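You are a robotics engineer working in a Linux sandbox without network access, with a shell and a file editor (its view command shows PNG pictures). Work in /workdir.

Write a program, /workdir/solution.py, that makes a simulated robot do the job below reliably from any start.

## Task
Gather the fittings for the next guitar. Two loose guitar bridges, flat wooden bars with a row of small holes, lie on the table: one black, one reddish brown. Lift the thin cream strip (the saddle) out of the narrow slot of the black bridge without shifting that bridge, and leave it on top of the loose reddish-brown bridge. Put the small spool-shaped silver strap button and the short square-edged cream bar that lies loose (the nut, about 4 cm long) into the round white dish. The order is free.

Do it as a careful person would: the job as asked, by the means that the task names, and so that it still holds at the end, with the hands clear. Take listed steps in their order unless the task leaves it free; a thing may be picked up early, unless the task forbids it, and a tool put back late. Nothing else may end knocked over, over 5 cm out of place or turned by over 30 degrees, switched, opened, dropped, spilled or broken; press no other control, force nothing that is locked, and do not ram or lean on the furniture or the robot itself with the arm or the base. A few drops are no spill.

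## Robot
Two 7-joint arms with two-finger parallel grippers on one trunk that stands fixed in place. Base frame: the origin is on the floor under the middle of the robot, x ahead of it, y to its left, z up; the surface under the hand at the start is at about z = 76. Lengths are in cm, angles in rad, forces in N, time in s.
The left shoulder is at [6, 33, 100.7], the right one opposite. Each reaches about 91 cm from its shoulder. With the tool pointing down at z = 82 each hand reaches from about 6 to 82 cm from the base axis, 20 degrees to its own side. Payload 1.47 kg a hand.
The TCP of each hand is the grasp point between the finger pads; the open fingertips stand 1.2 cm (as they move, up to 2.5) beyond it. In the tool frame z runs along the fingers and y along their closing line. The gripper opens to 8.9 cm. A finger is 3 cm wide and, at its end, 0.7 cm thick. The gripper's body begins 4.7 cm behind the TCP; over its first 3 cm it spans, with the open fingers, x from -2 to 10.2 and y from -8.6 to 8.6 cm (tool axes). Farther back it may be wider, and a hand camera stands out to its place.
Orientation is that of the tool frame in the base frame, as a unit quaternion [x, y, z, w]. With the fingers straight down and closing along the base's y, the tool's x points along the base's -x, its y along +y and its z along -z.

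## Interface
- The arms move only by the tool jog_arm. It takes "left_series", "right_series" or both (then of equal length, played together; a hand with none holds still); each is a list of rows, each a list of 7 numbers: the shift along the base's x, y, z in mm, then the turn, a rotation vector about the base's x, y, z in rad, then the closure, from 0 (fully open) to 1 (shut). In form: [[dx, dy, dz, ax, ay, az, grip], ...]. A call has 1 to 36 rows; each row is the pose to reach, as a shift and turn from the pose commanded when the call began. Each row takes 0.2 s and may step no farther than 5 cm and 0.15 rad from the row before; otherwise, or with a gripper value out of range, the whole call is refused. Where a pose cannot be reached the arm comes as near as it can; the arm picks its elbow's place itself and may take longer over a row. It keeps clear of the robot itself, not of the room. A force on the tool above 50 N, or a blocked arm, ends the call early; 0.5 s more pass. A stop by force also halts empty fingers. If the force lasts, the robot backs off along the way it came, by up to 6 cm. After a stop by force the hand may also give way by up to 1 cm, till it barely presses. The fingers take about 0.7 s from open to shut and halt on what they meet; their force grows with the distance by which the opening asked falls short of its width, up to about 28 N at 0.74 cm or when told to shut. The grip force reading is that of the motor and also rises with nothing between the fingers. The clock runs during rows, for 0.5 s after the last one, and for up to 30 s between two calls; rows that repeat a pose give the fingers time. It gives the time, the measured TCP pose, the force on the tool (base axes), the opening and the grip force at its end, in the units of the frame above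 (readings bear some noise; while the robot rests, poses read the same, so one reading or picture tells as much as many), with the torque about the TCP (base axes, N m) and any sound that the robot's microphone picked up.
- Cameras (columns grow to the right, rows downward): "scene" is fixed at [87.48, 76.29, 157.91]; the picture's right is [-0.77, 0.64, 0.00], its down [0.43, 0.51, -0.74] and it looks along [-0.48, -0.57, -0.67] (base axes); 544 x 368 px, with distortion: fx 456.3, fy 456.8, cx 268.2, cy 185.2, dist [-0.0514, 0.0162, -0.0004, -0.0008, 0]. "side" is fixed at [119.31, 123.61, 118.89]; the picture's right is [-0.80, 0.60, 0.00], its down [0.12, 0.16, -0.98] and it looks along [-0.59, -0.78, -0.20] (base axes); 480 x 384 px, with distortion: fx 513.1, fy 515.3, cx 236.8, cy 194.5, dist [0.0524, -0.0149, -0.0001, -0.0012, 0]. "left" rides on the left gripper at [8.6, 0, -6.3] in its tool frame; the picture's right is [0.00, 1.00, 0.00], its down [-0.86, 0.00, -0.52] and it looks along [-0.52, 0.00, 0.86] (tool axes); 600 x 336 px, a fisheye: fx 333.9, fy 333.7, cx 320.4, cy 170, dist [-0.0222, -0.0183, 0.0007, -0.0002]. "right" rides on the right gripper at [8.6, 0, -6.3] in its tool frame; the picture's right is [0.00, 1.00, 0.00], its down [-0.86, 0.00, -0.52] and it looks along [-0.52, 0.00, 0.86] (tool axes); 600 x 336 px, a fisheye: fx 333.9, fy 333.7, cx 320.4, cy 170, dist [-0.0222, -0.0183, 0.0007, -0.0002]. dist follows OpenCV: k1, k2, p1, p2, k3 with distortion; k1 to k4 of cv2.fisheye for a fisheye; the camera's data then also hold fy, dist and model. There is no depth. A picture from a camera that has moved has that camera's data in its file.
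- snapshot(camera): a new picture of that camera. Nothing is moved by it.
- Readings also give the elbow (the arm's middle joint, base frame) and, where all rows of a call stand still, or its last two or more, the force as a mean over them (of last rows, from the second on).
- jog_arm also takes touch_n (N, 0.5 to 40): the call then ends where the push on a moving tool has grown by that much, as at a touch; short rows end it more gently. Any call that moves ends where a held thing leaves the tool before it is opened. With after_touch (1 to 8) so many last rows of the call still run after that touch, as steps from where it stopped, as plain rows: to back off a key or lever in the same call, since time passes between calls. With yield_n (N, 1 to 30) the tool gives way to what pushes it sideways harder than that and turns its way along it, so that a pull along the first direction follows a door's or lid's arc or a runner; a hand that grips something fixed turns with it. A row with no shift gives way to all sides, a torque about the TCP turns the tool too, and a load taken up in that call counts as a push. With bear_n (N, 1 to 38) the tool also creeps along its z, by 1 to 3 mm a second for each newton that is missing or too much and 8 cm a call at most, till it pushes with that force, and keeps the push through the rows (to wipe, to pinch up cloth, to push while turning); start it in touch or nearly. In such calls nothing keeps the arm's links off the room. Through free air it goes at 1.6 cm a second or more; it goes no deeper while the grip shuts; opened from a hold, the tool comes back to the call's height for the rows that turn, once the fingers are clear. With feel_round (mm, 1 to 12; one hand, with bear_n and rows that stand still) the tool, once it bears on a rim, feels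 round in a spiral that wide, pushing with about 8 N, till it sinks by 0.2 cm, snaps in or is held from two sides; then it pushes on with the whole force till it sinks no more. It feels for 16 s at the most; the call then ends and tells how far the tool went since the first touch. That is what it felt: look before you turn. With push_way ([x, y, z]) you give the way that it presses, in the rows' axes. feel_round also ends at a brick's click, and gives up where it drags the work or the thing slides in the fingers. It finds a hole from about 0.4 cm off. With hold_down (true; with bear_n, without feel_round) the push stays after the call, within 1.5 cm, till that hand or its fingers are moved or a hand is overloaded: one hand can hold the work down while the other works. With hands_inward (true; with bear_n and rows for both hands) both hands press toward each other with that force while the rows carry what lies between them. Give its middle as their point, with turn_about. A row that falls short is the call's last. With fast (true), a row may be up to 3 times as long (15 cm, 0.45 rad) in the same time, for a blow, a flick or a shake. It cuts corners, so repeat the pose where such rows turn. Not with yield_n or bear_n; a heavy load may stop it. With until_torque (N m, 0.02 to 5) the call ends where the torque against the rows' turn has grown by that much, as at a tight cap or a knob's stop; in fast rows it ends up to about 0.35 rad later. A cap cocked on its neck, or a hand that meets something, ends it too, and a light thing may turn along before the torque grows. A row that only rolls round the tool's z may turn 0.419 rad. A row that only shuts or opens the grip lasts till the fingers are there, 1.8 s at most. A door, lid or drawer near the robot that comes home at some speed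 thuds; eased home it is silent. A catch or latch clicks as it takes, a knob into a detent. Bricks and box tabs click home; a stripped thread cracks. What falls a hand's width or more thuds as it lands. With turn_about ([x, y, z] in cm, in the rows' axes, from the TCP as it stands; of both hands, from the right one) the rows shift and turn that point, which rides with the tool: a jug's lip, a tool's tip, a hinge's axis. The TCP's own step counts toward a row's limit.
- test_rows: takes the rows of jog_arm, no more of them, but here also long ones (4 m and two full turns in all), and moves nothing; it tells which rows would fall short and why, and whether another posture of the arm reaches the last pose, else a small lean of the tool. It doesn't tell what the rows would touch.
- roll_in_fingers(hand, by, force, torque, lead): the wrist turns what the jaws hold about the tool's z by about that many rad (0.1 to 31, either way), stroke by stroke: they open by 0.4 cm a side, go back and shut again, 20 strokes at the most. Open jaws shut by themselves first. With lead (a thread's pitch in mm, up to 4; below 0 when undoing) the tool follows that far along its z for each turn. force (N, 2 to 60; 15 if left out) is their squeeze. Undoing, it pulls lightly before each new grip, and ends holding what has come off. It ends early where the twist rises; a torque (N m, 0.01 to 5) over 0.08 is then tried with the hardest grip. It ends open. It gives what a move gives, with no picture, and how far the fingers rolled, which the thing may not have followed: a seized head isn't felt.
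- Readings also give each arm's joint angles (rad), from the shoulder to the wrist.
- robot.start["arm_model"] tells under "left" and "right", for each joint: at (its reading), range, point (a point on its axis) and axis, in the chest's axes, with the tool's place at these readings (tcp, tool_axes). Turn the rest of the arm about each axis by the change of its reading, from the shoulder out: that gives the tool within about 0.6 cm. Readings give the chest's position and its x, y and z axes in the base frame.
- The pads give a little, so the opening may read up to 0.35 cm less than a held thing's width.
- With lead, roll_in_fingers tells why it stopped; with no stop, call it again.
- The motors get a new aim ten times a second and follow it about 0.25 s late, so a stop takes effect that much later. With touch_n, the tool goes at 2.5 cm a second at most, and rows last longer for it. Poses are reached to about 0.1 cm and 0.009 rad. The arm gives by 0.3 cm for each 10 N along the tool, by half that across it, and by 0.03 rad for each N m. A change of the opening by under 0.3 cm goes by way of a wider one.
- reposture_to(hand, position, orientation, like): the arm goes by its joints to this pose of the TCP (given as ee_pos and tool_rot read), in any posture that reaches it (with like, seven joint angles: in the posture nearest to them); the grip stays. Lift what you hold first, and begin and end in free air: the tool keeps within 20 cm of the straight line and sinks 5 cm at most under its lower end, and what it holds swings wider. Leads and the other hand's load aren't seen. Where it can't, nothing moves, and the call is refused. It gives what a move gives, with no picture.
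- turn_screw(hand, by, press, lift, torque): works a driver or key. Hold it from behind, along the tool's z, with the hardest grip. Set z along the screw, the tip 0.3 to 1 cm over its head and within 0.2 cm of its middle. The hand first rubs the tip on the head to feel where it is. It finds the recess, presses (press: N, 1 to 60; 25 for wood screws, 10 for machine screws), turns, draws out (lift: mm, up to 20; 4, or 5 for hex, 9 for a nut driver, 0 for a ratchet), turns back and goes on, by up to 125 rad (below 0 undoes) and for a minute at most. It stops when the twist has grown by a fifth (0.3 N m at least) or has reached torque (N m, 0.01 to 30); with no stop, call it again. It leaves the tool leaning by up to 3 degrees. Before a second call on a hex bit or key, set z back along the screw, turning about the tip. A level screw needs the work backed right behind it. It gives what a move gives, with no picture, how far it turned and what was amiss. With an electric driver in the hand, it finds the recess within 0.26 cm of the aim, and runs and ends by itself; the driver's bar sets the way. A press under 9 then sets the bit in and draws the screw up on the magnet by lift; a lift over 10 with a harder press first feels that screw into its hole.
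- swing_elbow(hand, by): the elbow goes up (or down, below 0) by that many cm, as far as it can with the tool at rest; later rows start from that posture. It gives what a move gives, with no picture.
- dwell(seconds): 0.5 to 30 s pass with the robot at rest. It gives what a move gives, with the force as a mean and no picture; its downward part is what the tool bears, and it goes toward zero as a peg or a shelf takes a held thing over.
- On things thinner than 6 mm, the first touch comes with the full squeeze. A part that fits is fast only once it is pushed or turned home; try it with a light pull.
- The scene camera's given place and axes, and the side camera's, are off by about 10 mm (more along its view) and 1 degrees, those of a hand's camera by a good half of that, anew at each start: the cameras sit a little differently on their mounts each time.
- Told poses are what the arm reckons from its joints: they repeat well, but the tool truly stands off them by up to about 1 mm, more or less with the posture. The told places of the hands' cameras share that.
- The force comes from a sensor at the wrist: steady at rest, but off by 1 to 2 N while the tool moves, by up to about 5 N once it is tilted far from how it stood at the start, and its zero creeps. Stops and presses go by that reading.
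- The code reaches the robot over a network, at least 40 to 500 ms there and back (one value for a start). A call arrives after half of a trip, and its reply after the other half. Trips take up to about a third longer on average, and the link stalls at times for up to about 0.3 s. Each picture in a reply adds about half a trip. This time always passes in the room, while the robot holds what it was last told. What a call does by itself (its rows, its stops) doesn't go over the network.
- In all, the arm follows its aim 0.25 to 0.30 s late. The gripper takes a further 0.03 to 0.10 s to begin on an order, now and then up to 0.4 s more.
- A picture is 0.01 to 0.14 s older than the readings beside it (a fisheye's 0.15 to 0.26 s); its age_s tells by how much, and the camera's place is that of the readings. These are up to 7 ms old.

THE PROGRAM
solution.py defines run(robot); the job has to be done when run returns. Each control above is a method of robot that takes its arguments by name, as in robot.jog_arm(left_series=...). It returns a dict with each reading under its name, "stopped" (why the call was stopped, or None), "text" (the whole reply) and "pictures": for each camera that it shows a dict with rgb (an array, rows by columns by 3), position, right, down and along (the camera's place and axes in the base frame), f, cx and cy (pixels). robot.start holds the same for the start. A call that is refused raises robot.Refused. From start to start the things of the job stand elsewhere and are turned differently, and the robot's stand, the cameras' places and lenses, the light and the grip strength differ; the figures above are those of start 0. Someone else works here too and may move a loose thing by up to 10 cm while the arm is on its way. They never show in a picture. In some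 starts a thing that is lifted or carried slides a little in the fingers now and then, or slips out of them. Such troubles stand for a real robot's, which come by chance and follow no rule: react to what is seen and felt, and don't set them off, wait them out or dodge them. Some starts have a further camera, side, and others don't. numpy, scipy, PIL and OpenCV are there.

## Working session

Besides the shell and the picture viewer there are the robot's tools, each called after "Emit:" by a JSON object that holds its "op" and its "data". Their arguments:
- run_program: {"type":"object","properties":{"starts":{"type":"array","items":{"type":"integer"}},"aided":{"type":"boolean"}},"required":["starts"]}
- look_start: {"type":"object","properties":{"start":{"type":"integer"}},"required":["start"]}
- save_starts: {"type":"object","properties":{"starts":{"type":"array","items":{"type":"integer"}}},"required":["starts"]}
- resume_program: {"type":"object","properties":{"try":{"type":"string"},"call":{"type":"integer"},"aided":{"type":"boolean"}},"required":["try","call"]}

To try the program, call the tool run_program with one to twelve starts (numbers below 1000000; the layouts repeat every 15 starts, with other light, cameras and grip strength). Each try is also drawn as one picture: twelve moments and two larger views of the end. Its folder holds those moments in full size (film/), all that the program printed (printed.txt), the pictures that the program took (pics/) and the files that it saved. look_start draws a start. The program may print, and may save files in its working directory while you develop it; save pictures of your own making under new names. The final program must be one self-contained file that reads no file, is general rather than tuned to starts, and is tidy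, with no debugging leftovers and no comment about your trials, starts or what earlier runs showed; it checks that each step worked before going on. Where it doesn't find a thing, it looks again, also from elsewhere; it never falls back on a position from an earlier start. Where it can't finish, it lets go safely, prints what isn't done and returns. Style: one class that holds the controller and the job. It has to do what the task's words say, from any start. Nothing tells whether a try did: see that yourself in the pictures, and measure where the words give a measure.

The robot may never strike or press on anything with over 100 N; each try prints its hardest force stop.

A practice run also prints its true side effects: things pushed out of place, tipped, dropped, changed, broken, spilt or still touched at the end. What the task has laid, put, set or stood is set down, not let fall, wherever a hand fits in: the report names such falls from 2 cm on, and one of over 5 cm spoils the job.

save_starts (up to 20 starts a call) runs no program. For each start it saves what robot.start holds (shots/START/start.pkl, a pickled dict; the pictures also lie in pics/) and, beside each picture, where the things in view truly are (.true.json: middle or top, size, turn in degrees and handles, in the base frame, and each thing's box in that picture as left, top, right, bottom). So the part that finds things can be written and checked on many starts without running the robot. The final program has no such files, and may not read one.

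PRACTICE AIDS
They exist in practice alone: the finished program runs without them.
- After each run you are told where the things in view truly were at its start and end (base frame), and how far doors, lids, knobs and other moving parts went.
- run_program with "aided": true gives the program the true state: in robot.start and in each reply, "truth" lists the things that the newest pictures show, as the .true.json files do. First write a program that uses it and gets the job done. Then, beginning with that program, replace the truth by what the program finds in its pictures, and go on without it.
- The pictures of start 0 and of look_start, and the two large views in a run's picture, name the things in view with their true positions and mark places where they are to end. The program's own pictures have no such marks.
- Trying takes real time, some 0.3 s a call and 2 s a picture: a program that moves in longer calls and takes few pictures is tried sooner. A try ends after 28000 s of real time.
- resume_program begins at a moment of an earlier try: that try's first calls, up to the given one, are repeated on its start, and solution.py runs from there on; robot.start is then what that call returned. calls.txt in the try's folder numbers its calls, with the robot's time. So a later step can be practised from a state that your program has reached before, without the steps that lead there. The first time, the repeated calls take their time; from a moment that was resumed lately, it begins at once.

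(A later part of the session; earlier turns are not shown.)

Emit:
{"op": "run_program", "data": {"starts": [481011,494512,508013,521514,535015,548516,562017,589019]}}

```text
start 481011: the program ran to its end; ended at 206 s after 135 calls; force stops 0; side effects: none; picture: runs/042_start481011/film.png
truly, at the start (base frame, cm): bone saddle middle [74.2, 20.3, 77.1], turned -33.0 degrees; rosewood bridge middle [48.6, 5.7, 76.4], turned -80.0 degrees; strap button middle [41.5, 8.6, 76.7], turned 95.0 degrees; glue dish middle [57.8, -12.1, 77.7], turned -139.0 degrees; bone nut middle [40.0, -8.7, 76.3], turned -31.0 degrees; ebony bridge middle [73.9, 19.7, 76.7], turned -33.0 degrees
truly, at the end (base frame, cm): bone saddle middle [48.6, 5.9, 77.3], turned -80.0 degrees; rosewood bridge middle [48.6, 5.7, 76.4], turned -80.0 degrees; strap button middle [58.3, -12.1, 77.5], turned 135.0 degrees; glue dish middle [57.8, -12.1, 77.7], turned -139.0 degrees; bone nut middle [57.3, -12.8, 77.1], turned -45.0 degrees; ebony bridge middle [73.8, 19.7, 76.7], turned -34.0 degrees; notebook cover middle [69.0, 62.9, 77.0], turned to -0.0 degrees (shut 0.0, open 170.0); black notebook middle [69.0, 62.9, 76.5], turned 8.0 degrees; moisture meter key middle [71.6, -70.4, 78.2], slid to -0.0 (shut 0.0, open 0.2); glue brush middle [68.5, -49.0, 76.8], turned 92.0 degrees; moisture meter middle [72.1, -68.5, 77.1], turned 75.0 degrees; beeswax block middle [82.0, -64.0, 77.0], turned 60.0 degrees; felt buffing block middle [82.0, -74.0, 77.5], turned 20.0 degrees
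truly, parts that move: notebook cover turns from 0 (shut) to 170 (open) degrees: -0 at the start, -0 to -0 on the way, -0 at the end; moisture meter key slides from 0 (shut) to 2 (open) mm: -0 at the start, -0 to -0 on the way, -0 at the end
All three fittings are in place.

start 494512: the program ran to its end; ended at 216 s after 132 calls; force stops 0; side effects: none; picture: runs/042_start494512/film.png
truly, at the start (base frame, cm): bone saddle middle [69.2, 15.3, 77.1], turned -33.0 degrees; rosewood bridge middle [47.4, 3.6, 76.4], turned -2.0 degrees; strap button middle [50.0, -6.5, 76.7], turned -28.0 degrees; glue dish middle [58.4, -34.0, 77.7], turned -20.0 degrees; bone nut middle [42.9, -7.7, 76.3], turned -142.0 degrees; ebony bridge middle [68.9, 14.7, 76.7], turned -33.0 degrees; paper note middle [64.8, 3.3, 76.2], its own corners [[62.8, -2.1, 76.0], [69.9, 0.8, 76.1], [66.7, 8.6, 76.3], [59.6, 5.8, 76.0]], 100% lying open; pebble middle [70.1, 4.7, 76.9], turned 50.0 degrees; bridge pin middle [74.0, 4.7, 76.6], turned 25.0 degrees; pebble middle [76.8, 6.9, 76.9], turned 0.0 degrees
truly, at the end (base frame, cm): bone saddle middle [47.7, 3.5, 77.3], turned 179.0 degrees; rosewood bridge middle [47.4, 3.6, 76.4], turned -2.0 degrees; strap button middle [58.6, -33.4, 77.5], turned 5.0 degrees; glue dish middle [58.4, -33.7, 77.7], turned -19.0 degrees; bone nut middle [58.5, -34.7, 77.1], turned -176.0 degrees; ebony bridge middle [68.9, 14.7, 76.7], turned -33.0 degrees; notebook cover middle [64.0, 57.9, 77.0], turned to -0.0 degrees (shut 0.0, open 170.0); black notebook middle [64.0, 57.9, 76.5], turned 8.0 degrees; glue brush middle [63.5, -54.0, 76.8], turned 92.0 degrees; moisture meter key middle [66.6, -75.4, 78.2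], slid to -0.0 (shut 0.0, open 0.2); moisture meter middle [67.1, -73.5, 77.1], turned 75.0 degrees; beeswax block middle [77.0, -69.0, 77.0], turned 60.0 degrees; felt buffing block middle [77.0, -79.0, 77.5], turned 20.0 degrees
truly, parts that move: notebook cover turns from 0 (shut) to 170 (open) degrees: -0 at the start, -0 to -0 on the way, -0 at the end; moisture meter key slides from 0 (shut) to 2 (open) mm: -0 at the start, -0 to -0 on the way, -0 at the end
All three fittings are in place.

start 508013: the program ran to its end; ended at 226 s after 135 calls; force stops 0; side effects: none; picture: runs/042_start508013/film.png
truly, at the start (base frame, cm): bone saddle middle [69.2, 15.3, 77.1], turned -33.0 degrees; rosewood bridge middle [52.8, -16.6, 76.4], turned -159.0 degrees; strap button middle [45.4, -24.1, 76.7], turned -143.0 degrees; glue dish middle [53.0, -28.5, 77.7], turned -87.0 degrees; bone nut middle [50.1, -6.5, 76.3], turned 41.0 degrees; ebony bridge middle [68.9, 14.7, 76.7], turned -33.0 degrees; paper note middle [64.8, 3.3, 76.2], its own corners [[62.8, -2.1, 76.0], [69.9, 0.8, 76.1], [66.7, 8.6, 76.3], [59.6, 5.8, 76.0]], 100% lying open; pebble middle [70.1, 4.7, 76.9], turned 50.0 degrees; glue brush middle [63.5, -54.0, 76.8], turned 92.0 degrees; bridge pin middle [74.0, 4.7, 76.6], turned 25.0 degrees; pebble middle [76.8, 6.9, 76.9], turned 0.0 degrees; bridge pin middle [79.8, 6.2, 76.6], turned 12.0 degrees; paper note middle [79.0, -7.0, 76.1], its own corners [[76.9, -13.2, 76.0], [85.3, -8.7, 76.1], [81.1, -0.8, 76.0], [72.7, -5.2, 76.1]], 100% lying open
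truly, at the end (base frame, cm): bone saddle middle [53.0, -16.5, 77.3], turned -159.0 degrees; rosewood bridge middle [52.8, -16.6, 76.4], turned -159.0 degrees; strap button middle [52.9, -28.3, 77.5], turned -163.0 degrees; glue dish middle [53.1, -28.9, 77.7], turned -86.0 degrees; bone nut middle [53.4, -29.7, 77.1], turned 19.0 degrees; ebony bridge middle [68.9, 14.7, 76.7], turned -33.0 degrees; notebook cover middle [64.0, 57.9, 77.0], turned to -0.0 degrees (shut 0.0, open 170.0); glue brush middle [63.5, -54.0, 76.8], turned 92.0 degrees; black notebook middle [64.0, 57.9, 76.5], turned 8.0 degrees; moisture meter key middle [66.6, -75.4, 78.2], slid to -0.0 (shut 0.0, open 0.2); moisture meter middle [67.1, -73.5, 77.1], turned 75.0 degrees; beeswax block middle [77.0, -69.0, 77.0], turned 60.0 degrees; felt buffing block middle [77.0, -79.0, 77.5], turned 20.0 degrees
truly, parts that move: notebook cover turns from 0 (shut) to 170 (open) degrees: -0 at the start, -0 to -0 on the way, -0 at the end; moisture meter key slides from 0 (shut) to 2 (open) mm: -0 at the start, -0 to -0 on the way, -0 at the end
All three fittings are in place.

start 521514: the program ran to its end; ended at 191 s after 133 calls; force stops 0; side effects: none; picture: runs/042_start521514/film.png
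truly, at the start (base frame, cm): bone saddle middle [74.2, 20.3, 77.1], turned -33.0 degrees; rosewood bridge middle [48.1, -2.6, 76.4], turned -9.0 degrees; strap button middle [50.3, -15.8, 76.7], turned 26.0 degrees; glue dish middle [46.4, -25.3, 77.7], turned 23.0 degrees; bone nut middle [33.5, -16.9, 76.3], turned 78.0 degrees; ebony bridge middle [73.9, 19.7, 76.7], turned -33.0 degrees; notebook cover middle [69.0, 62.9, 77.0], turned to -0.0 degrees (shut 0.0, open 170.0); black notebook middle [69.0, 62.9, 76.5], turned 8.0 degrees
truly, at the end (base frame, cm): bone saddle middle [48.4, -2.6, 77.3], turned 171.0 degrees; rosewood bridge middle [48.1, -2.6, 76.4], turned -9.0 degrees; strap button middle [45.8, -25.0, 77.5], turned 59.0 degrees; glue dish middle [46.4, -25.3, 77.7], turned 23.0 degrees; bone nut middle [47.4, -25.8, 77.1], turned 62.0 degrees; ebony bridge middle [73.9, 19.8, 76.7], turned -33.0 degrees; notebook cover middle [69.0, 62.9, 77.0], turned to -0.0 degrees (shut 0.0, open 170.0); black notebook middle [69.0, 62.9, 76.5], turned 8.0 degrees; moisture meter key middle [71.6, -70.4, 78.2], slid to -0.0 (shut 0.0, open 0.2); moisture meter middle [72.1, -68.5, 77.1], turned 75.0 degrees; glue brush middle [68.5, -49.0, 76.8], turned 92.0 degrees; beeswax block middle [82.0, -64.0, 77.0], turned 60.0 degrees; felt buffing block middle [82.0, -74.0, 77.5], turned 20.0 degrees
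truly, parts that move: notebook cover turns from 0 (shut) to 170 (open) degrees: -0 at the start, -0 to -0 on the way, -0 at the end; moisture meter key slides from 0 (shut) to 2 (open) mm: -0 at the start, -0 to -0 on the way, -0 at the end
All three fittings are in place.

start 535015: the program ran to its end; ended at 223 s after 133 calls; force stops 0; side effects: none; picture: runs/042_start535015/film.png
truly, at the start (base frame, cm): bone saddle middle [69.2, 10.3, 77.1], turned -33.0 degrees; rosewood bridge middle [43.7, -2.9, 76.4], turned -17.0 degrees; strap button middle [40.9, -29.3, 76.7], turned -110.0 degrees; glue dish middle [50.2, -23.6, 77.7], turned -57.0 degrees; bone nut middle [41.6, -15.7, 76.3], turned -158.0 degrees; ebony bridge middle [68.9, 9.7, 76.7], turned -33.0 degrees; notebook cover middle [64.0, 52.9, 77.0], turned to -0.0 degrees (shut 0.0, open 170.0); black notebook middle [64.0, 52.9, 76.5], turned 8.0 degrees
truly, at the end (base frame, cm): bone saddle middle [44.0, -3.1, 77.3], turned 164.0 degrees; rosewood bridge middle [43.7, -3.1, 76.4], turned -16.0 degrees; strap button middle [50.1, -23.1, 77.5], turned -170.0 degrees; glue dish middle [50.2, -23.5, 77.7], turned -57.0 degrees; bone nut middle [50.3, -24.5, 77.1], turned -170.0 degrees; ebony bridge middle [68.9, 9.7, 76.7], turned -33.0 degrees; glue brush middle [63.5, -59.0, 76.8], turned 92.0 degrees; notebook cover middle [64.0, 52.9, 77.0], turned to -0.0 degrees (shut 0.0, open 170.0); black notebook middle [64.0, 52.9, 76.5], turned 8.0 degrees; moisture meter key middle [66.6, -80.4, 78.2], slid to -0.0 (shut 0.0, open 0.2); moisture meter middle [67.1, -78.5, 77.1], turned 75.0 degrees; beeswax block middle [77.0, -74.0, 77.0], turned 60.0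 degrees
truly, parts that move: notebook cover turns from 0 (shut) to 170 (open) degrees: -0 at the start, -0 to -0 on the way, -0 at the end; moisture meter key slides from 0 (shut) to 2 (open) mm: -0 at the start, -0 to -0 on the way, -0 at the end
All three fittings are in place.

start 548516: the program ran to its end; ended at 230 s after 134 calls; force stops 0; side effects: none; picture: runs/042_start548516/film.png
truly, at the start (base frame, cm): bone saddle middle [69.2, 20.3, 77.1], turned -33.0 degrees; rosewood bridge middle [50.1, -5.7, 76.4], turned -62.0 degrees; strap button middle [30.2, -6.8, 76.7], turned -118.0 degrees; glue dish middle [43.7, -25.1, 77.7], turned 75.0 degrees; bone nut middle [48.4, -33.5, 76.3], turned -11.0 degrees; ebony bridge middle [68.9, 19.7, 76.7], turned -33.0 degrees; glue brush middle [63.5, -49.0, 76.8], turned 92.0 degrees; notebook cover middle [64.0, 62.9, 77.0], turned to -0.0 degrees (shut 0.0, open 170.0); black notebook middle [64.0, 62.9, 76.5], turned 8.0 degrees
truly, at the end (base frame, cm): bone saddle middle [50.0, -5.8, 77.3], turned 118.0 degrees; rosewood bridge middle [50.1, -5.7, 76.4], turned -62.0 degrees; strap button middle [43.9, -24.8, 77.5], turned -177.0 degrees; glue dish middle [43.7, -25.2, 77.7], turned 75.0 degrees; bone nut middle [43.9, -26.1, 77.1], turned 4.0 degrees; ebony bridge middle [68.8, 19.7, 76.7], turned -34.0 degrees; notebook cover middle [64.0, 62.9, 77.0], turned to -0.0 degrees (shut 0.0, open 170.0); black notebook middle [64.0, 62.9, 76.5], turned 8.0 degrees; moisture meter key middle [66.6, -70.4, 78.2], slid to -0.0 (shut 0.0, open 0.2); moisture meter middle [67.1, -68.5, 77.1], turned 75.0 degrees; glue brush middle [63.5, -49.0, 76.8], turned 92.0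 degrees; beeswax block middle [77.0, -64.0, 77.0], turned 60.0 degrees; felt buffing block middle [77.0, -74.0, 77.5], turned 20.0 degrees
truly, parts that move: notebook cover turns from 0 (shut) to 170 (open) degrees: -0 at the start, -0 to -0 on the way, -0 at the end; moisture meter key slides from 0 (shut) to 2 (open) mm: -0 at the start, -0 to -0 on the way, -0 at the end
All three fittings are in place.

start 562017: the program ran to its end; ended at 229 s after 135 calls; force stops 0; side effects: none; picture: runs/042_start562017/film.png
truly, at the start (base frame, cm): bone saddle middle [69.2, 10.3, 77.1], turned -33.0 degrees; rosewood bridge middle [31.6, -6.6, 76.4], turned -76.0 degrees; strap button middle [46.6, -11.0, 76.7], turned -128.0 degrees; glue dish middle [54.4, -28.5, 77.7], turned -68.0 degrees; bone nut middle [34.4, -37.7, 76.3], turned -53.0 degrees; ebony bridge middle [68.9, 9.7, 76.7], turned -33.0 degrees; notebook cover middle [64.0, 52.9, 77.0], turned to -0.0 degrees (shut 0.0, open 170.0); black notebook middle [64.0, 52.9, 76.5], turned 8.0 degrees; glue brush middle [63.5, -59.0, 76.8], turned 92.0 degrees
truly, at the end (base frame, cm): bone saddle middle [31.5, -6.7, 77.3], turned 103.0 degrees; rosewood bridge middle [31.6, -6.6, 76.4], turned -76.0 degrees; strap button middle [55.0, -28.4, 77.5], turned 142.0 degrees; glue dish middle [54.5, -28.6, 77.7], turned -68.0 degrees; bone nut middle [54.1, -29.4, 77.1], turned -38.0 degrees; ebony bridge middle [68.9, 9.8, 76.7], turned -34.0 degrees; glue brush middle [63.5, -59.0, 76.8], turned 92.0 degrees; notebook cover middle [64.0, 52.9, 77.0], turned to -0.0 degrees (shut 0.0, open 170.0); black notebook middle [64.0, 52.9, 76.5], turned 8.0 degrees; moisture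 meter key middle [66.6, -80.4, 78.2], slid to -0.0 (shut 0.0, open 0.2); moisture meter middle [67.1, -78.5, 77.1], turned 75.0 degrees; beeswax block middle [77.0, -74.0, 77.0], turned 60.0 degrees; felt buffing block middle [77.0, -84.0, 77.5], turned 20.0 degrees
truly, parts that move: notebook cover turns from 0 (shut) to 170 (open) degrees: -0 at the start, -0 to -0 on the way, -0 at the end; moisture meter key slides from 0 (shut) to 2 (open) mm: -0 at the start, -0 to -0 on the way, -0 at the end
All three fittings are in place.

start 589019: the program ran to its end; ended at 236 s after 132 calls; force stops 0; side effects: none; picture: runs/042_start589019/film.png
truly, at the start (base frame, cm): bone saddle middle [69.2, 15.3, 77.1], turned -33.0 degrees; rosewood bridge middle [53.3, -20.2, 76.4], turned -146.0 degrees; strap button middle [45.5, -0.6, 76.7], turned -109.0 degrees; glue dish middle [30.5, -24.9, 77.7], turned 55.0 degrees; bone nut middle [40.3, -30.1, 76.3], turned -110.0 degrees; ebony bridge middle [68.9, 14.7, 76.7], turned -33.0 degrees; notebook cover middle [64.0, 57.9, 77.0], turned to -0.0 degrees (shut 0.0, open 170.0); black notebook middle [64.0, 57.9, 76.5], turned 8.0 degrees
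truly, at the end (base frame, cm): bone saddle middle [53.3, -20.2, 77.3], turned -146.0 degrees; rosewood bridge middle [53.4, -20.3, 76.4], turned -146.0 degrees; strap button middle [29.9, -24.9, 77.5], turned -96.0 degrees; glue dish middle [30.5, -24.9, 77.7], turned 55.0 degrees; bone nut middle [31.6, -25.0, 77.1], turned -95.0 degrees; ebony bridge middle [68.8, 14.7, 76.7], turned -33.0 degrees; notebook cover middle [64.0, 57.9, 77.0], turned to -0.0 degrees (shut 0.0, open 170.0); glue brush middle [63.5, -54.0, 76.8], turned 92.0 degrees; moisture meter key middle [66.6, -75.4, 78.2], slid to -0.0 (shut 0.0, open 0.2); moisture meter middle [67.1, -73.5, 77.1], turned 75.0 degrees; beeswax block middle [77.0, -69.0, 77.0], turned 60.0 degrees; felt buffing block middle [77.0, -79.0, 77.5], turned 20.0 degrees
truly, parts that move: notebook cover turns from 0 (shut) to 170 (open) degrees: -0 at the start, -0 to -0 on the way, -0 at the end; moisture meter key slides from 0 (shut) to 2 (open) mm: -0 at the start, -0 to -0 on the way, -0 at the end
All three fittings are in place.
```

View /workdir/runs/042_start589019/film.png

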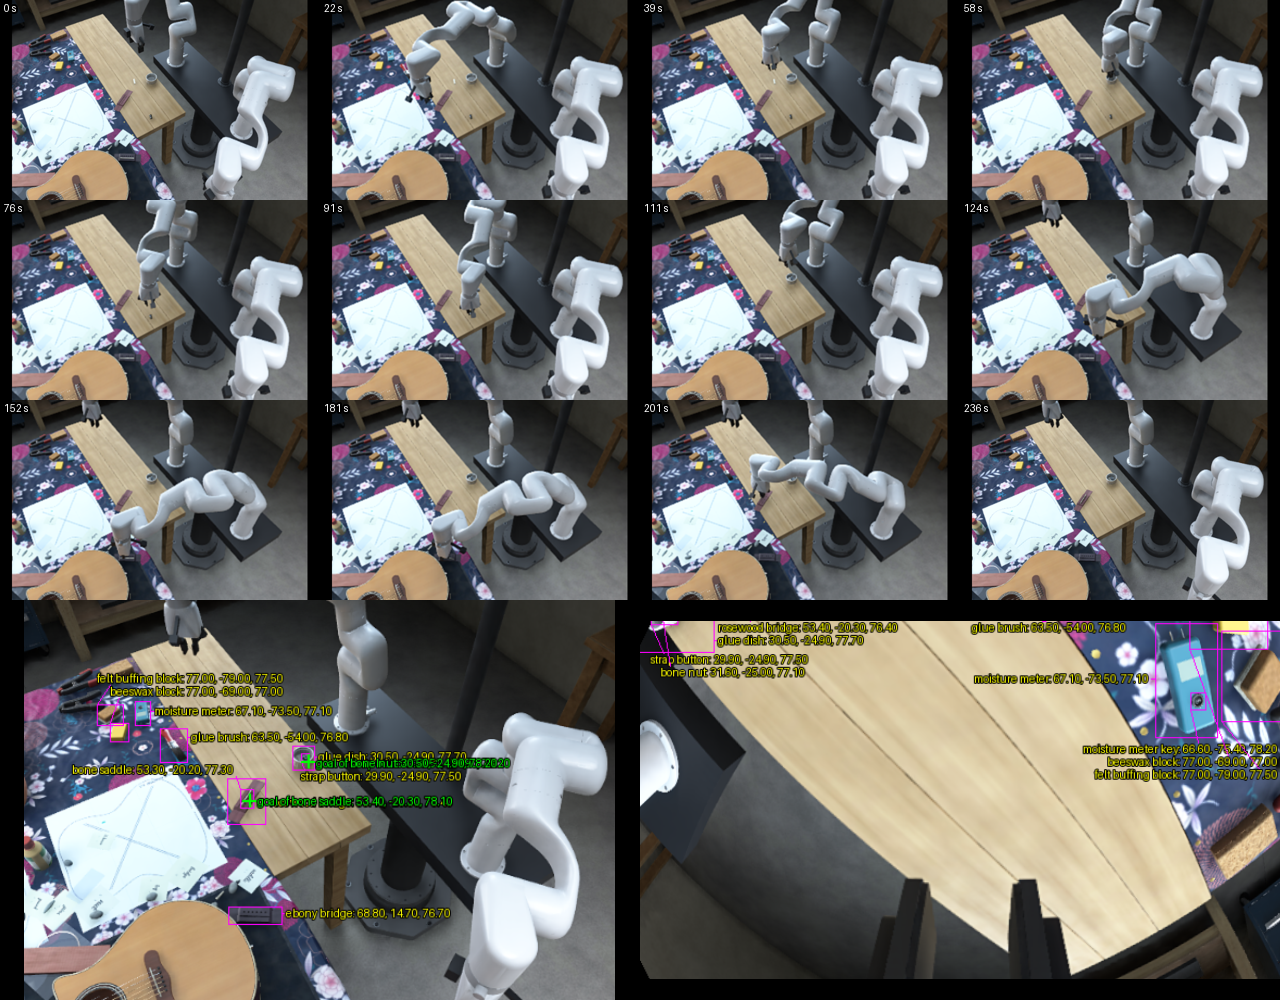

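```bash
cd /workdir; cmp solution.py dev/main_v7.py && echo same; cat runs/04[12]_*/printed.txt | sort | uniq -c
```

```text
same
     17 All three fittings are in place.
```

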